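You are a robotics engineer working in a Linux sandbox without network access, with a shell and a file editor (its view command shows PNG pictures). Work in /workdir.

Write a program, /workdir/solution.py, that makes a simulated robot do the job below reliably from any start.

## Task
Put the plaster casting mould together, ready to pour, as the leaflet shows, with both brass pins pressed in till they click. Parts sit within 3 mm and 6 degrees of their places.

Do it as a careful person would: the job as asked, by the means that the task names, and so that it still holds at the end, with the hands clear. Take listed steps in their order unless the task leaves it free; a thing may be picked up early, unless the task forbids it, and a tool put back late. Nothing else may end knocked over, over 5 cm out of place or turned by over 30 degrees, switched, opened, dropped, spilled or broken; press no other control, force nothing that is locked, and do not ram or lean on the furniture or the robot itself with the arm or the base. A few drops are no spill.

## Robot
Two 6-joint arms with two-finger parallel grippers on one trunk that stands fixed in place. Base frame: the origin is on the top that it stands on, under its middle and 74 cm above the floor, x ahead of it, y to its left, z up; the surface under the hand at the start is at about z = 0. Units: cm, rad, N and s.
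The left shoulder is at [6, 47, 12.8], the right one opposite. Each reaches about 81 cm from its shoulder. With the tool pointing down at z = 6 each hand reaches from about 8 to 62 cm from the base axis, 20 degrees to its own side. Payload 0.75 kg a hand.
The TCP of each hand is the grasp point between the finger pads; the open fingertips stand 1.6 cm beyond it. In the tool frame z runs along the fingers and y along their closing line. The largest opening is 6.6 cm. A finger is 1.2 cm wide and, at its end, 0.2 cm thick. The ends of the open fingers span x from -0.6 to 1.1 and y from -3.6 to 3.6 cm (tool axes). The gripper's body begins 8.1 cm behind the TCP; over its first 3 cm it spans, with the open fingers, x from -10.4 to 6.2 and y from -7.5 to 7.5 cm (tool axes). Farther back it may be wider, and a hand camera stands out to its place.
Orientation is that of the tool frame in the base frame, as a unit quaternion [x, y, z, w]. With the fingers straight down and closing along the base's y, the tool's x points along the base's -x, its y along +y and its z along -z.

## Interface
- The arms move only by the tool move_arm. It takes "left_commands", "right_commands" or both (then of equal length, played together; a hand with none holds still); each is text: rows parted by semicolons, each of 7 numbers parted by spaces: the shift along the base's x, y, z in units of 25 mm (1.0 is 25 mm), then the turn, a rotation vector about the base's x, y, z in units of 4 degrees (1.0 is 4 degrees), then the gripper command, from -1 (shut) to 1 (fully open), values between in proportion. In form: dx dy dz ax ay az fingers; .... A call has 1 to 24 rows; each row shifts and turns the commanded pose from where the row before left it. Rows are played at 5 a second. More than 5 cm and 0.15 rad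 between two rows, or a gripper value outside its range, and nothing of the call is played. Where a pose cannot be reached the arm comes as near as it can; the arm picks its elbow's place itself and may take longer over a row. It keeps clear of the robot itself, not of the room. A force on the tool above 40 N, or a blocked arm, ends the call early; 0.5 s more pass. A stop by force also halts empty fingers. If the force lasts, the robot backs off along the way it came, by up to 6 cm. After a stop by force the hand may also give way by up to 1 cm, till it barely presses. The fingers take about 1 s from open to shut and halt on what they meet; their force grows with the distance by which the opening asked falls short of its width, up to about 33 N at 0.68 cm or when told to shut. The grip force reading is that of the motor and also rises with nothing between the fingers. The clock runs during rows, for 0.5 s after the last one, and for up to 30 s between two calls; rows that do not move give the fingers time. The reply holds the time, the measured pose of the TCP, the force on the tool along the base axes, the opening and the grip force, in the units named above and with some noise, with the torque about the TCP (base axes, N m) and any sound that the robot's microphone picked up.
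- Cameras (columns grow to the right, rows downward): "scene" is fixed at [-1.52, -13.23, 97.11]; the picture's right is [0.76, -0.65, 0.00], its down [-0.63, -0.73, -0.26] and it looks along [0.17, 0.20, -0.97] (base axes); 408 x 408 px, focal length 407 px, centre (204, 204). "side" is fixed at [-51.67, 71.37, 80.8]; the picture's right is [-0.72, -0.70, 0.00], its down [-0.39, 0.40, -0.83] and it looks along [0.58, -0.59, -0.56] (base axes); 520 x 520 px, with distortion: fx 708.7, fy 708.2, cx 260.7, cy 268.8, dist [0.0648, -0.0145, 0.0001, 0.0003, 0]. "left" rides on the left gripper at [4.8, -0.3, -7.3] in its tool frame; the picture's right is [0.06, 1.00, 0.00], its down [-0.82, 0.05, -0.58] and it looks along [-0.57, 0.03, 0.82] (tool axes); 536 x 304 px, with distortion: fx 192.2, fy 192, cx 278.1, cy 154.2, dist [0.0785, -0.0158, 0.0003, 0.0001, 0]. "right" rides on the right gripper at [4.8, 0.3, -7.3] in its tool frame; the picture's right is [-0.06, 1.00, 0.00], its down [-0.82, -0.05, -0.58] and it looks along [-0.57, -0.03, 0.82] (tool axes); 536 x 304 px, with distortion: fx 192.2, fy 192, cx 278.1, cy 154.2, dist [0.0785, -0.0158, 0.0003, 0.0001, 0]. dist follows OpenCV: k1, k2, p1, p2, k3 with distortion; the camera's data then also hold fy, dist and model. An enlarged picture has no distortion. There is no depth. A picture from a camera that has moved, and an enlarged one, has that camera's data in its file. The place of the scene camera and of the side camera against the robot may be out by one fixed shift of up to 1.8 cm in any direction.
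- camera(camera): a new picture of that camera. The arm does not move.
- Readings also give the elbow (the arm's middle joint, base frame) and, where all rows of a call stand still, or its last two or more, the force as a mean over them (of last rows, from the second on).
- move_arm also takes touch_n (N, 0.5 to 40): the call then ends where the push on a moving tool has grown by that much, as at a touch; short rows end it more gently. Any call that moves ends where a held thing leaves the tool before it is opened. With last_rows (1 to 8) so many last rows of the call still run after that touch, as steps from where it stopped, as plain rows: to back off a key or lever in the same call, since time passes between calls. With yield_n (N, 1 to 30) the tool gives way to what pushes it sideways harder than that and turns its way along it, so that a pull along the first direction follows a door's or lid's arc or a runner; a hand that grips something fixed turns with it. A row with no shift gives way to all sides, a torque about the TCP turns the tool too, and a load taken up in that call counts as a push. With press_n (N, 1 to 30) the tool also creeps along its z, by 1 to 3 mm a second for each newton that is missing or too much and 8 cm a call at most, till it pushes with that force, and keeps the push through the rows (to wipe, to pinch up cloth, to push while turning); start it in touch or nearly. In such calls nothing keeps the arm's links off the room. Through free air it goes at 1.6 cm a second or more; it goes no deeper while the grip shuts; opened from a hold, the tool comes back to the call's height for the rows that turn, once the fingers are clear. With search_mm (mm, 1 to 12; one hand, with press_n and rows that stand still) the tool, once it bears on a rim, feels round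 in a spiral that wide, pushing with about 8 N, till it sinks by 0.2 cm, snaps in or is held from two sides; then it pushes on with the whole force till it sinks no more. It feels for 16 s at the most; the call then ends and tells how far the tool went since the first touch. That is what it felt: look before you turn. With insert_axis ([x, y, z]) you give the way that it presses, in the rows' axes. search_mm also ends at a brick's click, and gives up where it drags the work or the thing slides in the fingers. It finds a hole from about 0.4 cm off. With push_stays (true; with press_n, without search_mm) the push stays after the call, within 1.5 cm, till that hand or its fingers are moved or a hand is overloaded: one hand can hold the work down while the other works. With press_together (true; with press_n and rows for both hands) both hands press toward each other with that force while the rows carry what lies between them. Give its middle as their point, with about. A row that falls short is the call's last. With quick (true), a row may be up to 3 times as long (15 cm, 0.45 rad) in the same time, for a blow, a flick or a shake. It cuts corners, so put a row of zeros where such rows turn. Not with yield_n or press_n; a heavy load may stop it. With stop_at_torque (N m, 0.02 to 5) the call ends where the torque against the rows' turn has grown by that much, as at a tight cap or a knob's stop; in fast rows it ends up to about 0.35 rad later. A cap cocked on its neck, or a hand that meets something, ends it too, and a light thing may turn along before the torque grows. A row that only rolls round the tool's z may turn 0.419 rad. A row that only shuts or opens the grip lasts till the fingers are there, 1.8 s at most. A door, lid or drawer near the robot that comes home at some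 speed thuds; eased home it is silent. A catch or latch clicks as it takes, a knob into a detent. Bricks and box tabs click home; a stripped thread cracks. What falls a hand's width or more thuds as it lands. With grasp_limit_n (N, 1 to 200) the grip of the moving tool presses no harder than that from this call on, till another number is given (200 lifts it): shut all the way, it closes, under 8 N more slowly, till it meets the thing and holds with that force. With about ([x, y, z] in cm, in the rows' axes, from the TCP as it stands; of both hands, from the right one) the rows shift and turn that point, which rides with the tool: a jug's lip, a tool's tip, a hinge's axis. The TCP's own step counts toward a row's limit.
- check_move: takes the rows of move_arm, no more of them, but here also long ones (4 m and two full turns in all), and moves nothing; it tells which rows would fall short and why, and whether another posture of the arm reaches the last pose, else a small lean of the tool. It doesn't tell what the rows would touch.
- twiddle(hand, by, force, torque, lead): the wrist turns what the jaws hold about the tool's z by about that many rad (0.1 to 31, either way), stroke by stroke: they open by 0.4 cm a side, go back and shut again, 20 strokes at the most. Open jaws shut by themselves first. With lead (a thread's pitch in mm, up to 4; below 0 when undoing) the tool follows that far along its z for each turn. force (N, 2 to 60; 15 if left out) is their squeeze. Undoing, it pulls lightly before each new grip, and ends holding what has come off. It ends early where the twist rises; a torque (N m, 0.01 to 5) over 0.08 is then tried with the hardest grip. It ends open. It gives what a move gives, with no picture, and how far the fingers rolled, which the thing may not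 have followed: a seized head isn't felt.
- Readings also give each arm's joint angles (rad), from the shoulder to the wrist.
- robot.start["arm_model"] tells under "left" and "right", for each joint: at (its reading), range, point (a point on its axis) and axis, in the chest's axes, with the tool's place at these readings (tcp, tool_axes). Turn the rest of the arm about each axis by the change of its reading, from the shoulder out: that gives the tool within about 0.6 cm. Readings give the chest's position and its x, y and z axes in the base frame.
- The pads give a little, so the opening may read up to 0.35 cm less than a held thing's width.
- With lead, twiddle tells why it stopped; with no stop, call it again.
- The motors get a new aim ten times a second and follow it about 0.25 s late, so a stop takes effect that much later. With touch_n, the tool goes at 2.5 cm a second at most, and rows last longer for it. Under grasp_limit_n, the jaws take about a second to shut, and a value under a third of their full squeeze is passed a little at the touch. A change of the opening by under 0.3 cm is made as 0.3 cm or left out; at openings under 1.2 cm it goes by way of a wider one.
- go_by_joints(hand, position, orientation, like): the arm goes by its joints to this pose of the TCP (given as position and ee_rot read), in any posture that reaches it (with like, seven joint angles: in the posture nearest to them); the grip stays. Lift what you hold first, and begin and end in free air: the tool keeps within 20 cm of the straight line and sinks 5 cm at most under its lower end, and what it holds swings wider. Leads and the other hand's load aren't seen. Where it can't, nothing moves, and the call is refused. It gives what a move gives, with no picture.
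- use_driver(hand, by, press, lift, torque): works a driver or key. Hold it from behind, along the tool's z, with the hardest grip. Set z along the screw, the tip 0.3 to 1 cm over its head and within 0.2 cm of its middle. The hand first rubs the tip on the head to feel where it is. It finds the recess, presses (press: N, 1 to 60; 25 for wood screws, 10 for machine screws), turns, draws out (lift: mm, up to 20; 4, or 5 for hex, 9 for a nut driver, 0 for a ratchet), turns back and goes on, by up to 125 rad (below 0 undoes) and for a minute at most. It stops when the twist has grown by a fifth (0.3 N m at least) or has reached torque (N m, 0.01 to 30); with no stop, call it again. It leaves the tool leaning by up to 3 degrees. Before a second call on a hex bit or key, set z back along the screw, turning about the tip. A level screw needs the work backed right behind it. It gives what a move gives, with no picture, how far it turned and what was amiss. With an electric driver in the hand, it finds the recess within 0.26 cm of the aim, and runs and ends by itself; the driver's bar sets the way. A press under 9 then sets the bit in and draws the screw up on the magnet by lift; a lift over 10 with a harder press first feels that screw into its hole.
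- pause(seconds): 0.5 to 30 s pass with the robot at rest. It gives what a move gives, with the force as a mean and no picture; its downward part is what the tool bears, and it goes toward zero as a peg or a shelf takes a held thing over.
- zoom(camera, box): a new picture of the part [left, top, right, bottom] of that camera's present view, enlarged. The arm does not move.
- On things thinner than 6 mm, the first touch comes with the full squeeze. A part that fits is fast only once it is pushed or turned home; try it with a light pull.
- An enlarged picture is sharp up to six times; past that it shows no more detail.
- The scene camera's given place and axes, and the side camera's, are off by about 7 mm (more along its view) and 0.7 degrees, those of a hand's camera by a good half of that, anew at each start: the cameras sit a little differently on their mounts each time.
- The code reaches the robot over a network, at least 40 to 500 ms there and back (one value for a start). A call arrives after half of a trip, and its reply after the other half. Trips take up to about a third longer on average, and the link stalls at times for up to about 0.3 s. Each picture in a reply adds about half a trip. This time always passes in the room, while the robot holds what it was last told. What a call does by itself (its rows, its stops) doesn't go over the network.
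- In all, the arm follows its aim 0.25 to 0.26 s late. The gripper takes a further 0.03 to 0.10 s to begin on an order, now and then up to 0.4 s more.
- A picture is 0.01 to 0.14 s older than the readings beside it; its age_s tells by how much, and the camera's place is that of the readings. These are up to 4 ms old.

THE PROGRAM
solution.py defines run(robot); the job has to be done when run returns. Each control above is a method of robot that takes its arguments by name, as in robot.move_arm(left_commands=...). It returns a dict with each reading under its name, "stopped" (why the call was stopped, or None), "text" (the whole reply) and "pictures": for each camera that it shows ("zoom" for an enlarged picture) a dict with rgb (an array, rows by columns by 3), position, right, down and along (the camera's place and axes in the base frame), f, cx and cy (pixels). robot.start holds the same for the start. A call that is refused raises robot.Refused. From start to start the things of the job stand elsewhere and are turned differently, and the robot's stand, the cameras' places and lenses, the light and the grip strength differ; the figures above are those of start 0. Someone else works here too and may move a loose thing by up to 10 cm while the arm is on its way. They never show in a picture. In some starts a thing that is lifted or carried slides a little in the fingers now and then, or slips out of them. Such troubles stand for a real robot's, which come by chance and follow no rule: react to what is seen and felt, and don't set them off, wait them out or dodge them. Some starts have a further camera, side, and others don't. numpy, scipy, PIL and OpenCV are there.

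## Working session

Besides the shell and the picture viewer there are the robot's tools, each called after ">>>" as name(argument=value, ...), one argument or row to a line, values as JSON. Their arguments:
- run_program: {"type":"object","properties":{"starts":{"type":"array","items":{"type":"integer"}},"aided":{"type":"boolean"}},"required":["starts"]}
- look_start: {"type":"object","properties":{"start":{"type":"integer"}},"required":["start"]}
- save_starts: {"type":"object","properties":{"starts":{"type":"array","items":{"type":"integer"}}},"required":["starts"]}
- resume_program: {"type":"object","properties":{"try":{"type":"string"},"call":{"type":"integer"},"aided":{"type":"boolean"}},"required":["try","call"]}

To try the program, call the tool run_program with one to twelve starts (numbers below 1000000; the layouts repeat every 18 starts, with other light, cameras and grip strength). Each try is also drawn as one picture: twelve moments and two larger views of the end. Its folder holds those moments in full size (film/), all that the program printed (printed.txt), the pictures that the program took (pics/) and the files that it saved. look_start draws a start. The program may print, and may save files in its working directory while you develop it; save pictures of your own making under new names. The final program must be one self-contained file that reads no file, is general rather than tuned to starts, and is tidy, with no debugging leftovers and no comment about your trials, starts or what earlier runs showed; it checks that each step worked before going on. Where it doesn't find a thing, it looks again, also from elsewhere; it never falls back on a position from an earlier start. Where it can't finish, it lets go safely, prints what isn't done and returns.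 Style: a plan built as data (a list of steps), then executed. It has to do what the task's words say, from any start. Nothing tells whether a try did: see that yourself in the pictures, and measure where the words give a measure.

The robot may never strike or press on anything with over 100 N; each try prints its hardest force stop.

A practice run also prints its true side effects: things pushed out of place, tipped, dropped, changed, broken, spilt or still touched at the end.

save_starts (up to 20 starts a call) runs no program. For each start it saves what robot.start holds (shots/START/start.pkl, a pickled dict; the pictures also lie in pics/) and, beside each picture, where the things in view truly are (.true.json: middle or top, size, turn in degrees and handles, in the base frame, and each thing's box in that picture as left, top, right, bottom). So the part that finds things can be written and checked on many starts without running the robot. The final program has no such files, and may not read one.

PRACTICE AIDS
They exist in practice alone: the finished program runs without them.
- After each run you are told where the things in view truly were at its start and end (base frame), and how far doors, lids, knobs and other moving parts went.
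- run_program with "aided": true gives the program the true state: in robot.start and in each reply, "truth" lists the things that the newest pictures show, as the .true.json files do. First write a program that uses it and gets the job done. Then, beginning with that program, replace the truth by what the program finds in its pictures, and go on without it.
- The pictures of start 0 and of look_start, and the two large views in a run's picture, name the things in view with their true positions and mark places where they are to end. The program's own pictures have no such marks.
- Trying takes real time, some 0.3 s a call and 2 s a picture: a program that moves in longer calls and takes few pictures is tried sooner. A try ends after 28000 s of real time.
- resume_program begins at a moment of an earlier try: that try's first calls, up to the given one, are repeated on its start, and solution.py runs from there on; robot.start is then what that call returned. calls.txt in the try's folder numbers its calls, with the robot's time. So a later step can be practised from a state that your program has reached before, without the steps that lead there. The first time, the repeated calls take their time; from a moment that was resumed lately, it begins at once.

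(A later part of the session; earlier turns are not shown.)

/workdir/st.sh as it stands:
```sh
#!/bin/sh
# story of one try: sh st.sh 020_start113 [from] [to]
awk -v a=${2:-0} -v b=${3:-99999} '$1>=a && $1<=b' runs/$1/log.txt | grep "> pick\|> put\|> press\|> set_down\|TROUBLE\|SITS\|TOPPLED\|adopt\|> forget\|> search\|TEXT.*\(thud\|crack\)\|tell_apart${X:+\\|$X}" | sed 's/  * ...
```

>>> run_program(
  starts=[212,218,221,222,223,224,225,226,227,228,229,230],
  aided=true,
)

```text
start 212: the program ran to its end; ended at 1439 s after 919 calls; force stops 0; side effects: none; picture: runs/025_start212/film.png
truly, at the start (base frame, cm): mould foot middle [55.6, -8.0, 2.6], turned 90.0 degrees; mould half middle [61.6, 14.9, 6.3], turned -37.0 degrees; seam clamp middle [43.5, -38.8, 3.2], turned -117.0 degrees; mould half middle [52.9, -26.2, 6.3], turned 82.0 degrees; seam clamp middle [41.4, -29.4, 3.2], turned 47.0 degrees; plaster collar middle [43.0, 16.5, 2.8], turned -94.0 degrees; slip funnel middle [50.8, 12.3, 3.6], turned -85.0 degrees; locating pin middle [41.2, -3.8, 1.8], turned -71.0 degrees; locating pin middle [38.9, -7.1, 1.8], turned 38.0 degrees; mould leaflet middle [25.2, -0.6, 13.3], turned 90.0 degrees; mould ware board middle [51.6, -8.0, 1.9], turned 90.0 degrees; blue towel middle [32.2, -54.1, 1.9], its own corners [[26.6, -62.3, 0.1], [21.6, -47.6, 0.2], [31.2, -46.6, 2.9], [43.7, -58.1, 0.1]], 25% lying open
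truly, at the end (base frame, cm): mould foot middle [55.6, -8.0, 2.6], turned 90.0 degrees; mould half middle [55.5, -11.5, 9.1], turned -90.0 degrees; seam clamp middle [50.4, -8.0, 7.8], turned 88.0 degrees; mould half middle [55.6, -4.6, 9.1], turned 90.0 degrees; seam clamp middle [60.7, -8.1, 7.8], turned 90.0 degrees; plaster collar middle [55.7, -8.1, 15.1], turned -43.0 degrees; slip funnel middle [55.7, -8.2, 17.1], turned -76.0 degrees; locating pin middle [55.6, -2.7, 4.6], turned -122.0 degrees; locating pin middle [55.6, -13.5, 4.6], turned 85.0 degrees; blue towel middle [32.2, -54.1, 1.9], its own corners [[26.6, -62.3, 0.1], [21.6, -47.6, 0.2], [31.2, -46.6, 2.9], [43.7, -58.1, 0.1]], 25% lying open; folded teal t-shirt middle [54.6, 66.8, 3.1], turned 91.0 degrees; teal t-shirt middle [38.2, 41.5, 3.5], its own corners (two of the hem, then the upper outer ends) [[46.2, 40.9, 0.2], [38.3, 38.9, 0.1], [36.4, 51.3, 0.1], [44.2, 34.1, 0.3]], the middle of its top edge [28.9, 46.7, 0.2], 18% lying open; folded teal t-shirt middle [53.7, 66.3, 1.0], turned 89.0 degrees
faults second pin
Looking afresh, since injected
Looking afresh, since injected
Looking afresh, since injected
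Looking afresh, since injected
Looking afresh, since something is in the way of the right hand
Looking afresh, since the second clamp cannot be put in as it is held
Looking afresh, since the funnel cannot be put in as it is held
The mould is together and ready to pour.
cpu 192

start 218: the program ran to its end; ended at 1348 s after 735 calls; force stops 0; side effects: none; picture: runs/025_start218/film.png
truly, at the start (base frame, cm): mould foot middle [15.0, -2.5, 2.6], turned -90.0 degrees; mould half middle [4.6, -23.0, 6.1], turned 37.0 degrees; seam clamp middle [28.9, 28.7, 3.2], turned -174.0 degrees; mould half middle [3.9, 21.7, 6.0], turned -87.0 degrees; seam clamp middle [20.2, 27.2, 3.2], turned -130.0 degrees; plaster collar middle [30.6, -25.8, 2.8], turned 13.0 degrees; slip funnel middle [18.5, -22.0, 3.6], turned 67.0 degrees; locating pin middle [28.7, -14.1, 1.8], turned 101.0 degrees; locating pin middle [26.1, -6.0, 1.8], turned -128.0 degrees; mould leaflet middle [49.3, 9.6, 13.3], turned -90.0 degrees; mould ware board middle [19.0, -2.5, 1.9], turned -90.0 degrees; blue towel middle [37.7, 44.1, 1.9], its own corners [[43.4, 52.3, 0.1], [48.4, 37.6, 0.2], [38.8, 36.6, 2.9], [26.3, 48.1, 0.1]], 25% lying open
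truly, at the end (base frame, cm): mould foot middle [15.0, -2.5, 2.6], turned -90.0 degrees; mould half middle [15.0, 0.9, 9.1], turned 89.0 degrees; seam clamp middle [9.8, -2.5, 7.8], turned 90.0 degrees; mould half middle [15.0, -6.1, 9.1], turned -91.0 degrees; seam clamp middle [20.3, -2.6, 7.8], turned -90.0 degrees; plaster collar middle [15.1, -2.5, 15.1], turned -178.0 degrees; slip funnel middle [15.1, -2.6, 17.1], turned 77.0 degrees; locating pin middle [15.0, -7.9, 4.6], turned 86.0 degrees; locating pin middle [15.0, 2.9, 4.6], turned 31.0 degrees; teal t-shirt middle [31.8, -51.5, 3.5], its own corners (two of the hem, then the upper outer ends) [[23.8, -50.9, 0.2], [31.7, -48.9, 0.1], [33.6, -61.3, 0.1], [25.8, -44.1, 0.3]], the middle of its top edge [41.1, -56.7, 0.2], 18% lying open; blue towel middle [37.7, 44.1, 1.9], its own corners [[43.4, 52.3, 0.1], [48.4, 37.6, 0.2], [38.8, 36.6, 2.9], [26.3, 48.1, 0.1]], 25% lying open; folded teal t-shirt middle [15.5, -76.8, 3.1], turned -89.0 degrees; folded teal t-shirt middle [16.4, -76.3, 1.0], turned -91.0 degrees
faults first half
Looking afresh, since the pin is not where it was thought to be
Looking afresh, since injected
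Looking afresh, since injected
Looking afresh, since injected
Looking afresh, since injected
The mould is together and ready to pour.
cpu 159

start 221: the program ran to its end; ended at 1238 s after 734 calls; force stops 0; side effects: none; picture: runs/025_start221/film.png
truly, at the start (base frame, cm): mould foot middle [16.6, -12.5, 2.6], turned 1.0 degrees; mould half middle [15.0, -24.8, 6.3], turned -90.0 degrees; seam clamp middle [22.0, 14.7, 3.2], turned 43.0 degrees; mould half middle [18.5, 26.8, 6.3], turned 120.0 degrees; seam clamp middle [9.4, 14.0, 3.2], turned 31.0 degrees; plaster collar middle [28.3, -26.9, 2.8], turned 145.0 degrees; slip funnel middle [31.9, -15.2, 3.6], turned -112.0 degrees; locating pin middle [18.2, -0.3, 1.8], turned -161.0 degrees; locating pin middle [25.2, -3.7, 1.8], turned 163.0 degrees; mould leaflet middle [48.8, -2.5, 13.3], turned -84.0 degrees; mould ware board middle [20.0, -2.3, 1.9], turned -90.0 degrees; teal t-shirt middle [31.8, -51.5, 3.5], its own corners (two of the hem, then the upper outer ends) [[23.8, -50.9, 0.2], [31.7, -48.9, 0.1], [33.6, -61.3, 0.1], [25.8, -44.2, 0.3]], the middle of its top edge [41.1, -56.7, 0.2], 18% lying open; blue towel middle [37.7, 44.1, 1.9], its own corners [[43.4, 52.3, 0.1], [48.4, 37.6, 0.2], [38.8, 36.6, 2.9], [26.3, 48.1, 0.1]], 25% lying open
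truly, at the end (base frame, cm): mould foot middle [16.5, -12.5, 2.6], turned 1.0 degrees; mould half middle [13.0, -12.6, 9.1], turned -179.0 degrees; seam clamp middle [16.6, -17.6, 7.8], turned 0.0 degrees; mould half middle [20.0, -12.4, 9.1], turned 1.0 degrees; seam clamp middle [16.5, -7.4, 7.8], turned 1.0 degrees; plaster collar middle [16.5, -12.5, 15.1], turned 56.0 degrees; slip funnel middle [16.6, -12.6, 17.1], turned 173.0 degrees; locating pin middle [11.2, -12.7, 4.6], turned 20.0 degrees; locating pin middle [21.9, -12.4, 4.6], turned 64.0 degrees; teal t-shirt middle [31.8, -51.5, 3.5], its own corners (two of the hem, then the upper outer ends) [[23.8, -50.9, 0.2], [31.7, -48.9, 0.1], [33.6, -61.3, 0.1], [25.8, -44.2, 0.3]], the middle of its top edge [41.1, -56.7, 0.2], 18% lying open; blue towel middle [37.7, 44.1, 1.9], its own corners [[43.4, 52.3, 0.1], [48.4, 37.6, 0.2], [38.8, 36.6, 2.9], [26.3, 48.1, 0.1]], 25% lying open; folded teal t-shirt middle [15.5, -76.8, 3.1], turned -89.0 degrees; folded teal t-shirt middle [16.3, -76.3, 1.0], turned -91.0 degrees
faults second half
Looking afresh, since the half has slid in the right hand
Looking afresh, since injected
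Looking afresh, since injected
Looking afresh, since injected
Looking afresh, since injected
Looking afresh, since the right arm was stopped: stopped in row 7 (right hand): the held thing left the tool; the commanded pose is now the measured one
The mould is together and ready to pour.
cpu 175

start 222: the program ran to its end; ended at 2003 s after 1212 calls; force stops 0; side effects: none; picture: runs/025_start222/film.png
truly, at the start (base frame, cm): mould foot middle [55.5, -7.8, 2.6], turned 90.0 degrees; mould half middle [61.3, 8.2, 6.3], turned -128.0 degrees; seam clamp middle [41.6, -26.2, 3.2], turned -166.0 degrees; mould half middle [61.0, -32.7, 6.3], turned -152.0 degrees; seam clamp middle [39.9, -47.0, 0.9], turned -25.0 degrees; plaster collar middle [46.2, 10.2, 2.8], turned 0.0 degrees; slip funnel middle [39.3, -14.1, 3.6], turned 19.0 degrees; locating pin middle [35.4, -14.0, 0.6], turned 63.0 degrees; locating pin middle [43.9, 16.3, 1.8], turned 39.0 degrees; mould leaflet middle [22.6, -2.5, 13.3], turned 91.0 degrees; mould ware board middle [51.5, -7.8, 1.9], turned 90.0 degrees; blue towel middle [32.3, -54.2, 1.9], its own corners [[26.6, -62.3, 0.1], [21.6, -47.6, 0.2], [31.1, -46.7, 2.8], [43.7, -58.5, 0.1]], 26% lying open; teal t-shirt middle [38.2, 41.5, 3.5], its own corners (two of the hem, then the upper outer ends) [[46.2, 40.9, 0.2], [38.3, 38.9, 0.1], [36.4, 51.3, 0.1], [44.2, 34.1, 0.3]], the middle of its top edge [28.9, 46.7, 0.2], 18% lying open
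truly, at the end (base frame, cm): mould foot middle [55.5, -7.8, 2.6], turned 90.0 degrees; mould half middle [55.4, -11.2, 9.1], turned -90.0 degrees; seam clamp middle [50.4, -7.8, 7.8], turned -90.0 degrees; mould half middle [55.4, -4.2, 9.1], turned 90.0 degrees; seam clamp middle [60.7, -7.8, 7.8], turned 89.0 degrees; plaster collar middle [55.4, -7.6, 15.1], turned -1.0 degrees; slip funnel middle [55.5, -7.6, 17.1], turned 103.0 degrees; locating pin middle [55.5, -13.2, 4.6], turned 143.0 degrees; locating pin middle [55.5, -2.4, 4.6], turned -180.0 degrees; blue towel middle [32.3, -54.2, 1.8], its own corners [[26.6, -62.3, 0.1], [21.6, -47.6, 0.2], [31.0, -46.6, 2.8], [43.7, -58.6, 0.2]], 26% lying open; teal t-shirt middle [38.2, 41.5, 3.5], its own corners (two of the hem, then the upper outer ends) [[46.2, 40.9, 0.2], [38.3, 38.9, 0.1], [36.4, 51.3, 0.1], [44.2, 34.1, 0.3]], the middle of its top edge [28.9, 46.7, 0.2], 18% lying open
faults second pin
Looking afresh, since injected
Looking afresh, since injected
Looking afresh, since injected
Looking afresh, since injected
Looking afresh, since no way was found to bring the second pin
Looking afresh, since something is in the way of the right hand
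Looking afresh, since something is in the way of the right hand
Looking afresh, since the funnel has slid in the left hand
The mould is together and ready to pour.
cpu 277

start 223: the program ran to its end; ended at 2232 s after 1283 calls; force stops 0; side effects: none; picture: runs/025_start223/film.png
truly, at the start (base frame, cm): mould foot middle [55.8, -6.4, 2.6], turned 89.0 degrees; mould half middle [69.2, 11.7, 5.6], turned -59.0 degrees; seam clamp middle [52.8, -22.8, 3.2], turned -52.0 degrees; mould half middle [63.7, -30.4, 6.3], turned -88.0 degrees; seam clamp middle [39.7, -44.5, 1.6], turned -84.0 degrees; plaster collar middle [52.8, 7.6, 2.8], turned 3.0 degrees; slip funnel middle [41.4, 9.0, 3.6], turned -98.0 degrees; locating pin middle [46.7, -11.7, 1.8], turned -23.0 degrees; locating pin middle [42.2, -13.2, 3.4], turned 89.0 degrees; mould leaflet middle [24.5, -1.0, 13.3], turned 83.0 degrees; mould ware board middle [51.8, -6.3, 1.9], turned 89.0 degrees; teal t-shirt middle [38.2, 41.5, 3.5], its own corners (two of the hem, then the upper outer ends) [[46.2, 40.9, 0.2], [38.3, 38.9, 0.1], [36.4, 51.3, 0.1], [44.2, 34.1, 0.3]], the middle of its top edge [28.9, 46.7, 0.2], 18% lying open; blue towel middle [32.2, -54.1, 1.9], its own corners [[26.6, -62.3, 0.1], [21.6, -47.6, 0.2], [31.2, -46.6, 2.9], [43.7, -58.1, 0.1]], 25% lying open
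truly, at the end (base frame, cm): mould foot middle [55.8, -6.3, 2.6], turned 89.0 degrees; mould half middle [55.7, -9.8, 9.1], turned -90.0 degrees; seam clamp middle [60.9, -6.2, 7.8], turned -91.0 degrees; mould half middle [55.8, -2.8, 9.1], turned 90.0 degrees; seam clamp middle [50.8, -6.2, 7.8], turned -91.0 degrees; plaster collar middle [55.8, -6.4, 15.1], turned 31.0 degrees; slip funnel middle [55.7, -6.3, 17.1], turned -123.0 degrees; locating pin middle [55.8, -11.7, 4.6], turned -133.0 degrees; locating pin middle [55.9, -0.9, 4.6], turned 15.0 degrees; blue towel middle [32.2, -54.1, 1.9], its own corners [[26.6, -62.3, 0.1], [21.6, -47.6, 0.2], [31.2, -46.6, 2.9], [43.7, -58.1, 0.1]], 25% lying open; folded teal t-shirt middle [54.6, 66.8, 3.1], turned 91.0 degrees; teal t-shirt middle [38.2, 41.5, 3.5], its own corners (two of the hem, then the upper outer ends) [[46.2, 40.9, 0.2], [38.3, 38.9, 0.1], [36.4, 51.3, 0.1], [44.2, 34.1, 0.3]], the middle of its top edge [28.9, 46.7, 0.2], 18% lying open; folded teal t-shirt middle [53.7, 66.3, 1.0], turned 89.0 degrees
faults second pin
Looking afresh, since injected
Looking afresh, since injected
Looking afresh, since injected
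Looking afresh, since injected
Looking afresh, since the fingers did not get the clamp
Looking afresh, since the fingers did not get the clamp
Looking afresh, since the clamp is not where it was thought to be
Looking afresh, since the clamp is not where it was thought to be
Looking afresh, since the clamp is not where it was thought to be
Looking afresh, since the clamp seems to have been moved
Looking afresh, since the clamp is not where it was thought to be
Looking afresh, since something is in the way of the left hand
The mould is together and ready to pour.
cpu 392

start 224: the program ran to its end; ended at 1881 s after 785 calls; force stops 18, the hardest at 48 N; side effects: mould half0 is still touched; picture: runs/025_start224/film.png
truly, at the start (base frame, cm): mould foot middle [15.0, -2.5, 2.6], turned -90.0 degrees; mould half middle [6.2, -18.1, 6.3], turned -128.0 degrees; seam clamp middle [20.6, 14.6, 3.2], turned 41.0 degrees; mould half middle [7.3, 25.9, 6.3], turned 50.0 degrees; seam clamp middle [26.6, 32.8, 2.0], turned -175.0 degrees; plaster collar middle [21.3, -23.5, 2.8], turned 73.0 degrees; slip funnel middle [29.1, -6.4, 3.6], turned 114.0 degrees; locating pin middle [20.4, -14.2, 1.8], turned 143.0 degrees; locating pin middle [25.1, 0.1, 1.8], turned -148.0 degrees; mould leaflet middle [46.8, -6.2, 13.3], turned -96.0 degrees; mould ware board middle [19.0, -2.5, 1.9], turned -90.0 degrees; blue towel middle [37.7, 44.1, 1.9], its own corners [[43.4, 52.3, 0.1], [48.4, 37.6, 0.2], [38.8, 36.6, 2.9], [26.3, 48.1, 0.1]], 25% lying open
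truly, at the end (base frame, cm): mould foot middle [23.8, 15.7, 2.6], turned -117.0 degrees; mould half middle [11.5, 21.8, 10.6], turned -179.0 degrees; seam clamp middle [25.7, 25.3, 3.2], turned 63.0 degrees; mould half middle [25.6, 18.5, 9.3], turned 70.0 degrees; seam clamp middle [4.1, 5.5, 1.6], turned -144.0 degrees; plaster collar middle [21.4, -23.6, 2.8], turned 73.0 degrees; slip funnel middle [29.2, -6.5, 3.6], turned 114.0 degrees; locating pin middle [21.4, 10.8, 4.6], turned -87.0 degrees; locating pin middle [26.3, 20.5, 4.9], turned -19.0 degrees; mould ware board middle [19.1, -2.6, 1.9], turned -90.0 degrees; teal t-shirt middle [31.8, -51.5, 3.5], its own corners (two of the hem, then the upper outer ends) [[23.8, -50.9, 0.2], [31.7, -48.9, 0.1], [33.6, -61.3, 0.1], [25.8, -44.2, 0.3]], the middle of its top edge [41.1, -56.7, 0.2], 18% lying open; blue towel middle [37.7, 44.1, 1.9], its own corners [[43.4, 52.3, 0.1], [48.4, 37.6, 0.2], [38.8, 36.6, 2.9], [26.3, 48.1, 0.1]], 25% lying open; folded teal t-shirt middle [15.5, -76.8, 3.1], turned -89.0 degrees; folded teal t-shirt middle [16.3, -76.3, 1.0], turned -91.0 degrees; mould leaflet middle [46.8, -6.2, 13.3], turned -96.0 degrees
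 on the tool passed its limit at 47 N (the readings are from after the stop); the commanded pose is now the measured one
Looking afresh, since the left arm was stopped: stopped in row 2 (left hand): the force on the tool passed its limit at 44 N (the readings are from after the stop); the commanded pose is now the measured one
Looking afresh, since the left arm was stopped: stopped in row 2 (left hand): the force on the tool passed its limit at 46 N (the readings are from after the stop); the commanded pose is now the measured one
Looking afresh, since the left arm was stopped: stopped in row 2 (left hand): the force on the tool passed its limit at 45 N (the readings are from after the stop); the commanded pose is now the measured one
Looking afresh, since the left arm was stopped: stopped in row 2 (left hand): the force on the tool passed its limit at 45 N (the readings are from after the stop); the commanded pose is now the measured one
Looking afresh, since the left arm was stopped: stopped in row 2 (left hand): the force on the tool passed its limit at 46 N (the readings are from after the stop); the commanded pose is now the measured one
Looking afresh, since the left arm was stopped: stopped in row 3 (left hand): the force on the tool passed its limit at 43 N (the readings are from after the stop); the commanded pose is now the measured one
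Looking afresh, since the left arm was stopped: stopped in row 3 (left hand): the force on the tool passed its limit at 40 N (the readings are from after the stop); the commanded pose is now the measured one
Looking afresh, since the left arm was stopped: stopped in row 3 (left hand): the force on the tool passed its limit at 40 N (the readings are from after the stop); the commanded pose is now the measured one
Looking afresh, since something is in the way of the left hand
Looking afresh, since something is in the way of the left hand
Looking afresh, since something is in the way of the left hand
Looking afresh, since something is in the way of the left hand
Looking afresh, since something is in the way of the left hand
Looking afresh, since something is in the way of the left hand
Looking afresh, since something is in the way of the left hand
Looking afresh, since something is in the way of the left hand
Giving up: something is in the way of the left hand
The left arm stays where it is: something is in the way of the left hand
Not done: first half, second half, first clamp, second clamp, collar, funnel
cpu 1054

start 225: the program ran to its end; ended at 1400 s after 885 calls; force stops 0; side effects: none; picture: runs/025_start225/film.png
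truly, at the start (base frame, cm): mould foot middle [56.9, -7.3, 2.6], turned 88.0 degrees; mould half middle [65.3, 17.4, 6.3], turned 0.0 degrees; seam clamp middle [40.6, -38.0, 3.2], turned -16.0 degrees; mould half middle [46.4, -29.0, 6.3], turned -134.0 degrees; seam clamp middle [59.5, -39.9, 3.2], turned -164.0 degrees; plaster collar middle [67.8, 5.1, 2.4], turned 95.0 degrees; slip funnel middle [50.6, 12.4, 3.6], turned -3.0 degrees; locating pin middle [41.1, 14.9, 1.8], turned 44.0 degrees; locating pin middle [39.0, -3.7, 0.6], turned 177.0 degrees; folded teal t-shirt middle [54.5, 66.8, 3.1], turned 91.0 degrees; folded teal t-shirt middle [53.7, 66.3, 1.0], turned 89.0 degrees; teal t-shirt middle [38.2, 41.5, 3.5], its own corners (two of the hem, then the upper outer ends) [[46.2, 40.9, 0.2], [38.3, 38.9, 0.1], [36.4, 51.3, 0.1], [44.2, 34.2, 0.3]], the middle of its top edge [28.9, 46.7, 0.2], 18% lying open; mould leaflet middle [23.0, 2.1, 13.3], turned 90.0 degrees; mould ware board middle [52.9, -7.2, 1.9], turned 88.0 degrees; blue towel middle [32.3, -54.1, 1.9], its own corners [[26.6, -62.3, 0.1], [21.6, -47.6, 0.2], [31.2, -46.6, 2.9], [43.7, -58.1, 0.1]], 25% lying open
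truly, at the end (base frame, cm): mould foot middle [56.8, -7.4, 2.6], turned 88.0 degrees; mould half middle [56.7, -10.8, 9.1], turned -92.0 degrees; seam clamp middle [61.9, -7.5, 7.8], turned 88.0 degrees; mould half middle [57.0, -3.8, 9.1], turned 89.0 degrees; seam clamp middle [51.7, -7.2, 7.8], turned -92.0 degrees; plaster collar middle [56.8, -7.3, 15.1], turned 82.0 degrees; slip funnel middle [56.9, -7.2, 17.1], turned -87.0 degrees; locating pin middle [57.0, -2.0, 4.6], turned 106.0 degrees; locating pin middle [56.7, -12.8, 4.6], turned 149.0 degrees; blue towel middle [32.3, -54.1, 1.9], its own corners [[26.6, -62.3, 0.1], [21.6, -47.6, 0.2], [31.2, -46.6, 2.9], [43.7, -58.1, 0.1]], 25% lying open; folded teal t-shirt middle [54.5, 66.8, 3.1], turned 91.0 degrees; teal t-shirt middle [38.2, 41.5, 3.5], its own corners (two of the hem, then the upper outer ends) [[46.2, 40.9, 0.2], [38.3, 38.9, 0.1], [36.4, 51.3, 0.1], [44.2, 34.2, 0.3]], the middle of its top edge [28.9, 46.7, 0.2], 18% lying open; folded teal t-shirt middle [53.7, 66.3, 1.0], turned 89.0 degrees
faults first half
Looking afresh, since injected
Looking afresh, since injected
Looking afresh, since injected
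Looking afresh, since injected
Looking afresh, since the second clamp cannot be put in as it is held
The mould is together and ready to pour.
cpu 179

start 226: the program ran to its end; ended at 1333 s after 779 calls; force stops 0; side effects: none; picture: runs/025_start226/film.png
truly, at the start (base frame, cm): mould foot middle [15.0, -2.5, 2.6], turned -90.0 degrees; mould half middle [2.3, -20.9, 5.7], turned 118.0 degrees; seam clamp middle [3.5, 26.7, 1.5], turned -120.0 degrees; mould half middle [16.3, 14.4, 6.3], turned 32.0 degrees; seam clamp middle [29.8, 27.5, 3.2], turned 121.0 degrees; plaster collar middle [31.5, -25.6, 2.8], turned -161.0 degrees; slip funnel middle [18.7, -24.6, 3.6], turned 27.0 degrees; locating pin middle [31.6, -18.2, 1.8], turned 119.0 degrees; locating pin middle [31.4, -12.5, 1.8], turned -141.0 degrees; mould leaflet middle [46.3, 6.6, 13.3], turned -90.0 degrees; mould ware board middle [19.0, -2.5, 1.9], turned -90.0 degrees; blue towel middle [37.7, 44.1, 1.9], its own corners [[43.4, 52.3, 0.1], [48.4, 37.6, 0.2], [38.8, 36.6, 2.9], [26.3, 48.1, 0.1]], 25% lying open; teal t-shirt middle [31.8, -51.5, 3.5], its own corners (two of the hem, then the upper outer ends) [[23.8, -50.9, 0.2], [31.7, -48.9, 0.1], [33.6, -61.3, 0.1], [25.8, -44.1, 0.3]], the middle of its top edge [41.1, -56.7, 0.2], 18% lying open
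truly, at the end (base frame, cm): mould foot middle [15.0, -2.5, 2.6], turned -90.0 degrees; mould half middle [15.0, -5.9, 9.1], turned -90.0 degrees; seam clamp middle [20.0, -2.4, 7.8], turned -89.0 degrees; mould half middle [15.0, 1.1, 9.1], turned 90.0 degrees; seam clamp middle [10.0, -2.4, 7.8], turned -90.0 degrees; plaster collar middle [15.1, -2.5, 15.1], turned 115.0 degrees; slip funnel middle [15.1, -2.5, 17.1], turned 122.0 degrees; locating pin middle [15.0, 2.9, 4.6], turned -13.0 degrees; locating pin middle [15.0, -7.8, 4.6], turned -88.0 degrees; teal t-shirt middle [31.8, -51.5, 3.5], its own corners (two of the hem, then the upper outer ends) [[23.8, -50.9, 0.2], [31.7, -48.9, 0.1], [33.6, -61.3, 0.1], [25.8, -44.1, 0.3]], the middle of its top edge [41.1, -56.7, 0.2], 18% lying open; blue towel middle [37.7, 44.1, 1.9], its own corners [[43.4, 52.3, 0.1], [48.4, 37.6, 0.2], [38.8, 36.6, 2.9], [26.3, 48.1, 0.1]], 25% lying open; folded teal t-shirt middle [15.5, -76.8, 3.1], turned -89.0 degrees; folded teal t-shirt middle [16.4, -76.3, 1.0], turned -91.0 degrees
faults second half
Looking afresh, since the pin is not where it was thought to be
Looking afresh, since injected
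Looking afresh, since injected
Looking afresh, since injected
Looking afresh, since injected
Looking afresh, since no way was found to bring the second clamp
The mould is together and ready to pour.
cpu 214

start 227: the program ran to its end; ended at 1753 s after 819 calls; force stops 0; side effects: none; picture: runs/025_start227/film.png
truly, at the start (base frame, cm): mould foot middle [15.0, -2.5, 2.6], turned -90.0 degrees; mould half middle [20.7, -23.6, 6.3], turned -58.0 degrees; seam clamp middle [31.6, 22.8, 3.2], turned -75.0 degrees; mould half middle [17.5, 27.5, 6.3], turned 136.0 degrees; seam clamp middle [1.6, 24.9, 0.9], turned -102.0 degrees; plaster collar middle [33.5, -24.5, 2.4], turned -2.0 degrees; slip funnel middle [34.9, -12.1, 1.8], turned -153.0 degrees; locating pin middle [7.0, -12.4, 1.8], turned -162.0 degrees; locating pin middle [33.1, -1.3, 0.6], turned 2.0 degrees; mould leaflet middle [48.4, -8.1, 13.3], turned -91.0 degrees; mould ware board middle [19.0, -2.5, 1.9], turned -90.0 degrees; blue towel middle [37.7, 44.1, 1.9], its own corners [[43.4, 52.3, 0.1], [48.4, 37.6, 0.2], [38.8, 36.6, 2.9], [26.3, 48.1, 0.1]], 25% lying open
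truly, at the end (base frame, cm): mould foot middle [15.0, -2.5, 2.6], turned -90.0 degrees; mould half middle [14.9, -5.9, 9.1], turned -90.0 degrees; seam clamp middle [9.9, -2.4, 7.8], turned -91.0 degrees; mould half middle [15.0, 1.1, 9.1], turned 90.0 degrees; seam clamp middle [20.1, -2.5, 7.8], turned -90.0 degrees; plaster collar middle [15.0, -2.4, 15.1], turned -170.0 degrees; slip funnel middle [15.1, -2.4, 17.1], turned -72.0 degrees; locating pin middle [15.0, 2.9, 4.6], turned 15.0 degrees; teal t-shirt middle [31.8, -51.5, 3.5], its own corners (two of the hem, then the upper outer ends) [[23.8, -50.9, 0.2], [31.7, -48.9, 0.1], [33.6, -61.3, 0.1], [25.8, -44.2, 0.3]], the middle of its top edge [41.1, -56.7, 0.2], 18% lying open; blue towel middle [37.7, 44.1, 1.9], its own corners [[43.4, 52.3, 0.1], [48.4, 37.6, 0.2], [38.8, 36.6, 2.9], [26.3, 48.1, 0.1]], 25% lying open; folded teal t-shirt middle [15.5, -76.8, 3.1], turned -89.0 degrees; folded teal t-shirt middle [16.3, -76.3, 1.0], turned -91.0 degrees
faults funnel
Looking afresh, since injected
Looking afresh, since the half is not where it was thought to be
Looking afresh, since injected
Looking afresh, since injected
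Looking afresh, since injected
The mould is together and ready to pour.
cpu 982

start 228: the program ran to its end; ended at 1400 s after 796 calls; force stops 0; side effects: none; picture: runs/025_start228/film.png
truly, at the start (base frame, cm): mould foot middle [17.0, 2.4, 2.6], turned -13.0 degrees; mould half middle [14.4, -25.6, 6.3], turned 96.0 degrees; seam clamp middle [29.6, 19.8, 3.2], turned -125.0 degrees; mould half middle [19.4, 19.1, 6.3], turned 11.0 degrees; seam clamp middle [13.2, 34.3, 1.6], turned 122.0 degrees; plaster collar middle [27.0, -21.5, 2.8], turned -90.0 degrees; slip funnel middle [18.4, -16.5, 3.6], turned -73.0 degrees; locating pin middle [27.6, -15.0, 1.8], turned -141.0 degrees; locating pin middle [4.1, -12.4, 0.6], turned -171.0 degrees; mould leaflet middle [46.2, -12.6, 13.3], turned -92.0 degrees; mould ware board middle [19.0, -2.5, 1.9], turned -90.0 degrees; blue towel middle [37.7, 44.1, 1.9], its own corners [[43.4, 52.3, 0.1], [48.4, 37.6, 0.2], [38.8, 36.6, 2.9], [26.3, 48.1, 0.1]], 25% lying open
truly, at the end (base frame, cm): mould foot middle [17.0, 2.4, 2.6], turned -13.0 degrees; mould half middle [13.5, 3.3, 9.1], turned 167.0 degrees; seam clamp middle [15.8, -2.6, 7.8], turned 168.0 degrees; mould half middle [20.3, 1.7, 9.1], turned -13.0 degrees; seam clamp middle [18.1, 7.3, 7.8], turned 167.0 degrees; plaster collar middle [16.9, 2.5, 15.1], turned 160.0 degrees; slip funnel middle [16.9, 2.5, 17.1], turned -98.0 degrees; locating pin middle [22.3, 1.3, 4.6], turned -102.0 degrees; locating pin middle [11.7, 3.6, 4.6], turned -102.0 degrees; teal t-shirt middle [31.8, -51.5, 3.5], its own corners (two of the hem, then the upper outer ends) [[23.8, -50.9, 0.2], [31.7, -48.9, 0.1], [33.6,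 -61.3, 0.1], [25.8, -44.2, 0.3]], the middle of its top edge [41.1, -56.7, 0.2], 18% lying open; blue towel middle [37.7, 44.1, 1.9], its own corners [[43.4, 52.3, 0.1], [48.4, 37.6, 0.2], [38.8, 36.6, 2.9], [26.3, 48.1, 0.1]], 25% lying open; folded teal t-shirt middle [15.5, -76.8, 3.1], turned -89.0 degrees; folded teal t-shirt middle [16.3, -76.3, 1.0], turned -91.0 degrees
faults collar
Looking afresh, since the pin is not where it was thought to be
Looking afresh, since the pin is not where it was thought to be
Looking afresh, since the right arm was stopped: stopped in row 8 (right hand): the held thing left the tool; the commanded pose is now the measured one
Looking afresh, since the clamp is not where it was thought to be
Looking afresh, since injected
Looking afresh, since injected
Looking afresh, since injected
Looking afresh, since injected
The mould is together and ready to pour.
cpu 218

start 229: the program ran to its end; ended at 1180 s after 761 calls; force stops 0; side effects: none; picture: runs/025_start229/film.png
truly, at the start (base frame, cm): mould foot middle [15.8, -2.3, 2.6], turned -91.0 degrees; mould half middle [14.6, -24.8, 6.3], turned -91.0 degrees; seam clamp middle [30.4, 22.8, 3.2], turned 54.0 degrees; mould half middle [16.6, 23.6, 6.3], turned 124.0 degrees; seam clamp middle [4.2, 12.0, 1.6], turned -162.0 degrees; plaster collar middle [11.1, -16.1, 2.8], turned 102.0 degrees; slip funnel middle [33.7, -10.1, 2.5], turned -98.0 degrees; locating pin middle [22.8, -14.4, 1.8], turned 67.0 degrees; locating pin middle [16.4, -17.1, 1.8], turned -128.0 degrees; mould leaflet middle [48.4, -4.3, 13.3], turned -93.0 degrees; mould ware board middle [19.8, -2.3, 1.9], turned -91.0 degrees; blue towel middle [37.7, 44.1,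 1.9], its own corners [[43.4, 52.3, 0.1], [48.4, 37.6, 0.2], [38.8, 36.6, 2.9], [26.3, 48.1, 0.1]], 25% lying open; teal t-shirt middle [31.8, -51.5, 3.5], its own corners (two of the hem, then the upper outer ends) [[23.8, -50.9, 0.2], [31.7, -48.9, 0.1], [33.6, -61.3, 0.1], [25.8, -44.2, 0.3]], the middle of its top edge [41.1, -56.7, 0.2], 18% lying open
truly, at the end (base frame, cm): mould foot middle [15.8, -2.3, 2.6], turned -91.0 degrees; mould half middle [15.7, -5.8, 9.1], turned -89.0 degrees; seam clamp middle [10.5, -2.3, 7.8], turned -88.0 degrees; mould half middle [15.8, 1.2, 9.1], turned 91.0 degrees; seam clamp middle [20.9, -2.3, 7.8], turned 91.0 degrees; plaster collar middle [15.8, -2.3, 15.1], turned 84.0 degrees; slip funnel middle [15.8, -2.3, 17.1], turned -24.0 degrees; locating pin middle [15.9, 3.1, 4.6], turned -29.0 degrees; locating pin middle [15.7, -7.7, 4.6], turned 46.0 degrees; teal t-shirt middle [31.8, -51.5, 3.5], its own corners (two of the hem, then the upper outer ends) [[23.8, -50.9, 0.2], [31.7, -48.9, 0.1], [33.6, -61.3, 0.1], [25.8, -44.2, 0.3]], the middle of its top edge [41.1, -56.7, 0.2], 18% lying open; blue towel middle [37.7, 44.1, 1.9], its own corners [[43.4, 52.3, 0.1], [48.4, 37.6, 0.2], [38.8, 36.6, 2.9], [26.3, 48.1, 0.1]], 25% lying open; folded teal t-shirt middle [15.5, -76.8, 3.1], turned -89.0 degrees; folded teal t-shirt middle [16.3, -76.3, 1.0], turned -91.0 degrees
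faults first half
Looking afresh, since injected
Looking afresh, since injected
Looking afresh, since injected
Looking afresh, since injected
The mould is together and ready to pour.
cpu 178

start 230: the program ran to its end; ended at 1813 s after 1083 calls; force stops 0; side effects: none; picture: runs/025_start230/film.png
truly, at the start (base frame, cm): mould foot middle [55.6, -8.0, 2.6], turned 90.0 degrees; mould half middle [61.6, 14.9, 6.3], turned -37.0 degrees; seam clamp middle [43.5, -38.8, 3.2], turned -117.0 degrees; mould half middle [52.9, -26.2, 6.3], turned 82.0 degrees; seam clamp middle [41.4, -29.4, 3.2], turned 47.0 degrees; plaster collar middle [43.0, 16.5, 2.8], turned -94.0 degrees; slip funnel middle [50.8, 12.3, 3.6], turned -85.0 degrees; locating pin middle [41.2, -3.8, 1.8], turned -71.0 degrees; locating pin middle [38.9, -7.1, 1.8], turned 38.0 degrees; mould leaflet middle [25.2, -0.6, 13.3], turned 90.0 degrees; mould ware board middle [51.6, -8.0, 1.9], turned 90.0 degrees; blue towel middle [32.2, -54.1, 1.9], its own corners [[26.6, -62.3, 0.1], [21.6, -47.6, 0.2], [31.2, -46.6, 2.9], [43.7, -58.1, 0.1]], 25% lying open; teal t-shirt middle [38.2, 41.5, 3.5], its own corners (two of the hem, then the upper outer ends) [[46.2, 40.9, 0.2], [38.3, 38.9, 0.1], [36.4, 51.3, 0.1], [44.2, 34.1, 0.3]], the middle of its top edge [28.9, 46.7, 0.2], 18% lying open
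truly, at the end (base frame, cm): mould foot middle [55.5, -8.0, 2.6], turned 90.0 degrees; mould half middle [55.5, -11.6, 9.1], turned -91.0 degrees; seam clamp middle [50.3, -8.0, 7.8], turned 89.0 degrees; mould half middle [55.5, -4.6, 9.1], turned 89.0 degrees; seam clamp middle [60.6, -8.2, 7.8], turned 89.0 degrees; plaster collar middle [55.4, -8.1, 15.1], turned -7.0 degrees; slip funnel middle [55.3, -8.1, 17.1], turned -61.0 degrees; locating pin middle [55.6, -2.6, 4.6], turned 152.0 degrees; locating pin middle [55.5, -13.4, 4.6], turned 169.0 degrees; blue towel middle [32.2, -54.1, 1.9], its own corners [[26.6, -62.3, 0.1], [21.6, -47.6, 0.2], [31.2, -46.6, 2.9], [43.7, -58.1, 0.1]], 25% lying open; teal t-shirt middle [38.2, 41.5, 3.5], its own corners (two of the hem, then the upper outer ends) [[46.2, 40.9, 0.2], [38.3, 38.9, 0.1], [36.4, 51.3, 0.1], [44.2, 34.1, 0.3]], the middle of its top edge [28.9, 46.7, 0.2], 18% lying open
faults funnel
Looking afresh, since the right arm was stopped: stopped in row 7 (right hand): the held thing left the tool; the commanded pose is now the measured one
Looking afresh, since the pin is not where it was thought to be
Looking afresh, since no way was found to bring the second pin
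Looking afresh, since no way was found to bring the second pin
Looking afresh, since something is in the way of the right hand
Looking afresh, since something is in the way of the right hand
Looking afresh, since the left arm was stopped: stopped in row 7 (left hand): the held thing left the tool; the commanded pose is now the measured one
Looking afresh, since injected
Looking afresh, since injected
Looking afresh, since injected
Looking afresh, since injected
Looking afresh, since the funnel cannot be put in as it is held
The mould is together and ready to pour.
cpu 207
```

```bash
cd /workdir; X="INJECT\|doubt_all\|> drag" W=130 sh st.sh 025_start224 | sed -n 12,70p
```

```text
10 adopt pin@[26.8 -0.5 1. ] tilt 92
10 adopt pin@[21.9 -14.8 0.9] tilt 90
35 (pin@[25.8 -0.2 1.8] cost 6.2 left lean 70 w1.2 )
68 > put left G([15.69 2.58 2.62])
98 SITS first pin [-0.2 0.4 5.6] 0.4deg TRUE [0. -0. 5.] t1
98 > press pin@[15.6 2.5 5.2]
125 SITS first pin [-0.6 -1.1 4.7] 0.2deg TRUE [-1. -1. 4.] t3
125 > press pin@[15.8 2.4 5.1]
141 SITS first pin [0. 0. 0.] 0.0deg TRUE [0. -0. -0.] t1
158 INJECT corrupt
158 > doubt_all
163 adopt board@[19.7 -3.3 1.6] tilt 0
163 adopt funnel@[29.6 -7.2 4. ] tilt 3
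163 adopt half@[6.9 -18.9 6.4] tilt 1
163 adopt half@[8. 25.2 6.3] tilt 1
163 tell_apart scene collar@[22.1 -24.3 2.9] [-0.01 -0.01 1. ] -> [-0.01 -0.01 1. ] 
163 adopt collar@[22.1 -24.3 2.9] tilt 1
163 tell_apart scene clamp@[21.6 14.1 2.6] [0. -0.01 1. ] -> [0. -0.01 1. ] ambiguous
163 adopt clamp@[21.6 14.1 2.6] tilt 0
163 tell_apart scene clamp@[27.3 32.1 2.2] [0.01 -0.01 1. ] -> [0.01 -0.01 1. ] 
163 adopt clamp@[27.3 32.1 2.2] tilt 1
163 adopt pin@[21.2 -14.6 1.1] tilt 89
187 INJECT block pin@[20.8 -14.3 1.8]
189 > drag pin@[20.8 -14.3 1.8] right P([0.3 -0.2 1.6]
211 (pin@[19.9 -15.1 1.7] cost 3.6 right lean 70 w1.2 )
231 > put right G([15.61 -8.27 2.57])
258 SITS second pin [-0.2 0. 10.4] 0.4deg TRUE [0. -0. 11.] t179
258 > press pin@[15.6 -8.3 5.6]
276 SITS second pin [0. 0. 0.] 0.0deg TRUE [-1. -0. 0.] t178
276 (half@[8.1 25.7 6.3] cost 2.5 left lean 40 w5.2 )
297 > put left G([15.56 -2.88 3.98])
347 SITS first half [-0.3 0.1 0.2] 0.2deg TRUE [-1. 0. -0.] t0
347 (half@[6.7 -18.4 6.3] cost 8.9 right lean 50 w5.2 stop P([24.7 -32. 1.2]
369 > set_down right 4 poses
385 (half@[24.6 -32. 6.3] cost 0.4 right lean 30 w5.2 )
389 > forget half@[24.6 -31.9 6.3]
389 TROUBLE the half is not where it was thought to be
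395 adopt half@[15. -32.3 6.2] tilt 0
395 (half@[14.9 -32.3 6.3] cost 1.1 right lean 30 w5.2 )
411 > put right G([15.52 -2.84 3.98])
467 SITS second half [1. -0.5 0.3] 0.8deg TRUE [1. -1. 0.] t0
472 tell_apart left clamp@[21.2 14.3 3.2] [0.01 -0.01 1. ] -> [0.01 -0.01 1. ] 
472 (clamp@[27.3 32.5 2. ] cost 6.5 left lean 28 w3.1 )
490 > put left G([10.36 -2.75 5.74])
522 SITS first clamp [0.7 1.5 0.1] 0.4deg TRUE [1. 1. 1.] t0
522 (clamp@[21.1 14.3 3.2] cost 1.0 left lean 15 w3.1 )
524 TROUBLE the left arm  11 (left hand): the force on the tool passed its limit at 40 N 
532 > forget half@[14. 0.9 9.1]
532 > forget clamp@[7.8 -0.1 7.7]
532 > forget half@[11.3 -5.5 9.1]
532 adopt half@[9. -4.3 11. ] tilt 22
544 tell_apart side clamp@[7.4 0.4 6.7] [-0.17 0.11 0.98] -> [-0.17 0.11 0.98] 
544 adopt clamp@[7.4 0.4 6.7] tilt 12
544 > search [half]
558 adopt half@[49.8 -30.3 7.3] tilt 3
561 > forget half@[52.5 -30.2 5.1]
565 adopt half@[40.4 -6.3 4.9] tilt 15
567 > forget half@[40.3 -6. 5.5]
580 adopt half@[40. -4.1 6.3] tilt 17
```

View /workdir/runs/025_start224/film.png

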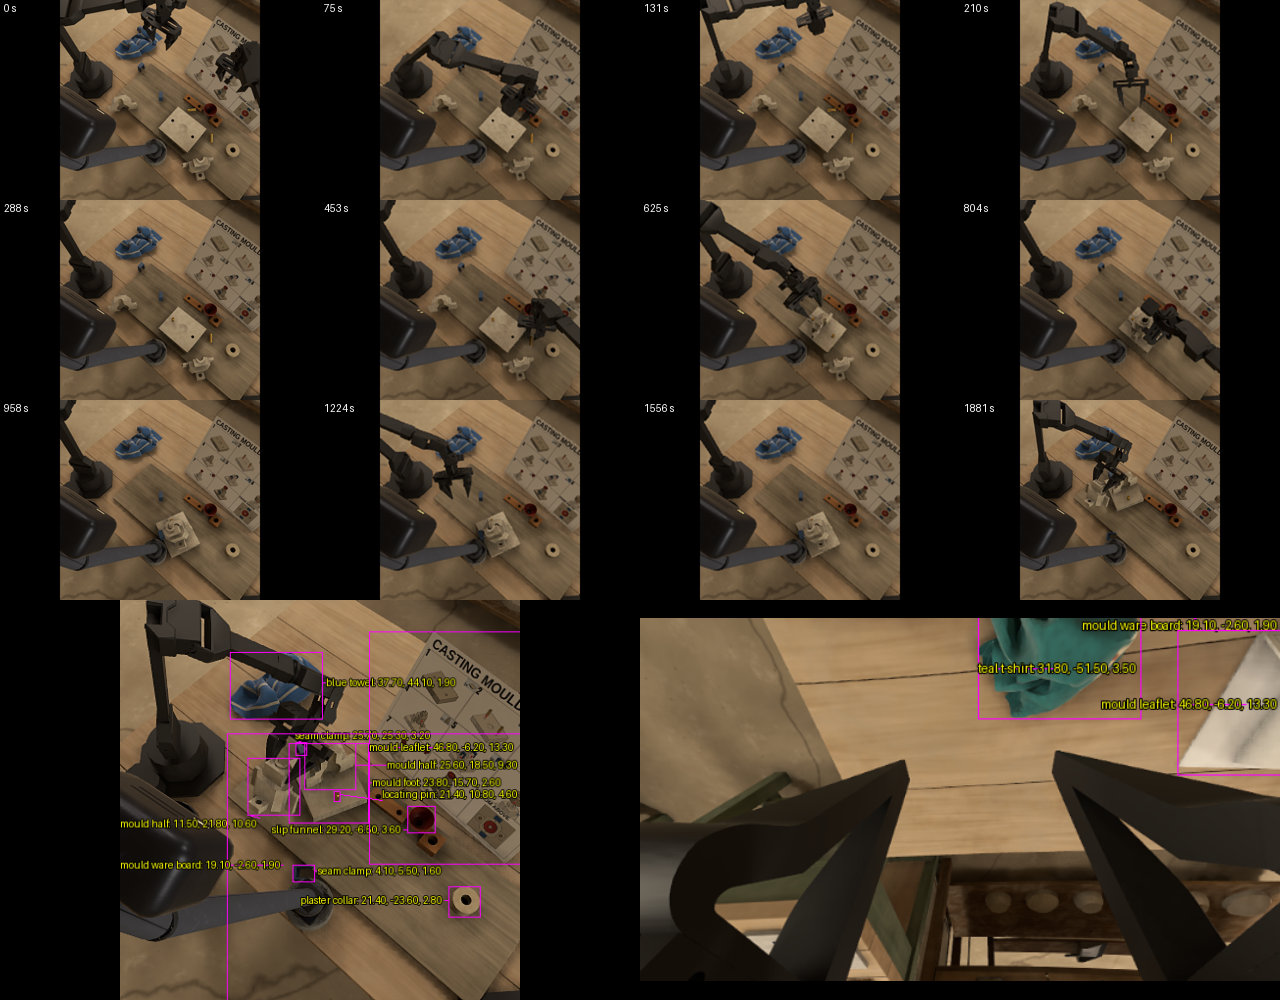

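```bash
cd /workdir; ls; wc -l src/*.py; cat build.sh; cat lg2.sh; cat st.sh
```

```text
build.sh
dev.py
devlog.py
e1.py
ex1.py
ex2.py
ex3.py
ex4.py
ex5.py
ex6.py
exlib.py
faults.py
faults2.py
geo.py
geo2.py
geo3.py
geo4.py
geo5.py
kin.py
lg.sh
lg2.sh
log.txt
mk.sh
p2.sh
p3.sh
pics
rec.py
replay.py
runs
sh.py
shots
sim.py
sm.sh
solution.py
src
src_021
src_024
st.sh
start0
sub.py
t1.py
t10.py
t11.py
t12.py
t13.py
t14.py
t15.py
t2.py
t20.py
t21.py
t22.py
t23.py
t24.py
t25.py
t26.py
t27.py
t28.py
t29.py
t3.py
t30.py
t31.py
t32.py
t33.py
t34.py
t35.py
t36.py
t37.py
t38.py
t39.py
t4.py
t40.py
t41.py
t42.py
t43.py
t44.py
t45.py
t46.py
t5.py
t6.py
t7.py
t8.py
t9.py
w
   210 src/10_geometry.py
   169 src/20_parts.py
   394 src/30_vision.py
   335 src/40_arm.py
   521 src/50_world.py
   312 src/60_planner.py
   416 src/70_skills.py
   184 src/80_main.py
  2541 total
#!/bin/sh
cd /workdir; cat src/*.py > solution.py
[ "$1" = final ] || cat devlog.py >> solution.py
[ "$1" = faults ] && cat faults.py >> solution.py
[ "$1" = faults2 ] && cat faults2.py >> solution.py
python3 -c "import ast;ast.parse(open('solution.py').read())"
#!/bin/sh
awk -v a=$2 -v b=$3 '$1>=a && $1<=b' runs/$1/log.txt | grep -v "None\|> park${4:+\\|$4}" | sed 's/  */ /g; s/\[ /[/g; s/ sd \[.*//; s/^ *\([0-9]*\) [0-9.]* /\1 /' | cut -c1-${W:-230}
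#!/bin/sh
# story of one try: sh st.sh 020_start113 [from] [to]
awk -v a=${2:-0} -v b=${3:-99999} '$1>=a && $1<=b' runs/$1/log.txt | grep "> pick\|> put\|> press\|> set_down\|TROUBLE\|SITS\|TOPPLED\|adopt\|> forget\|> search\|TEXT.*\(thud\|crack\)\|tell_apart${X:+\\|$X}" | sed 's/  */ /g; s/\[ /[/g; s/> pick T//; s/ z\[.*//; s/ footerr.*//; s/^ *\([0-9]*\) [0-9.]* /\1 /; s/was stopped: stopped in row//; s/; the commanded.*//; s/(the readings.*//' | cut -c1-${W:-105}
```

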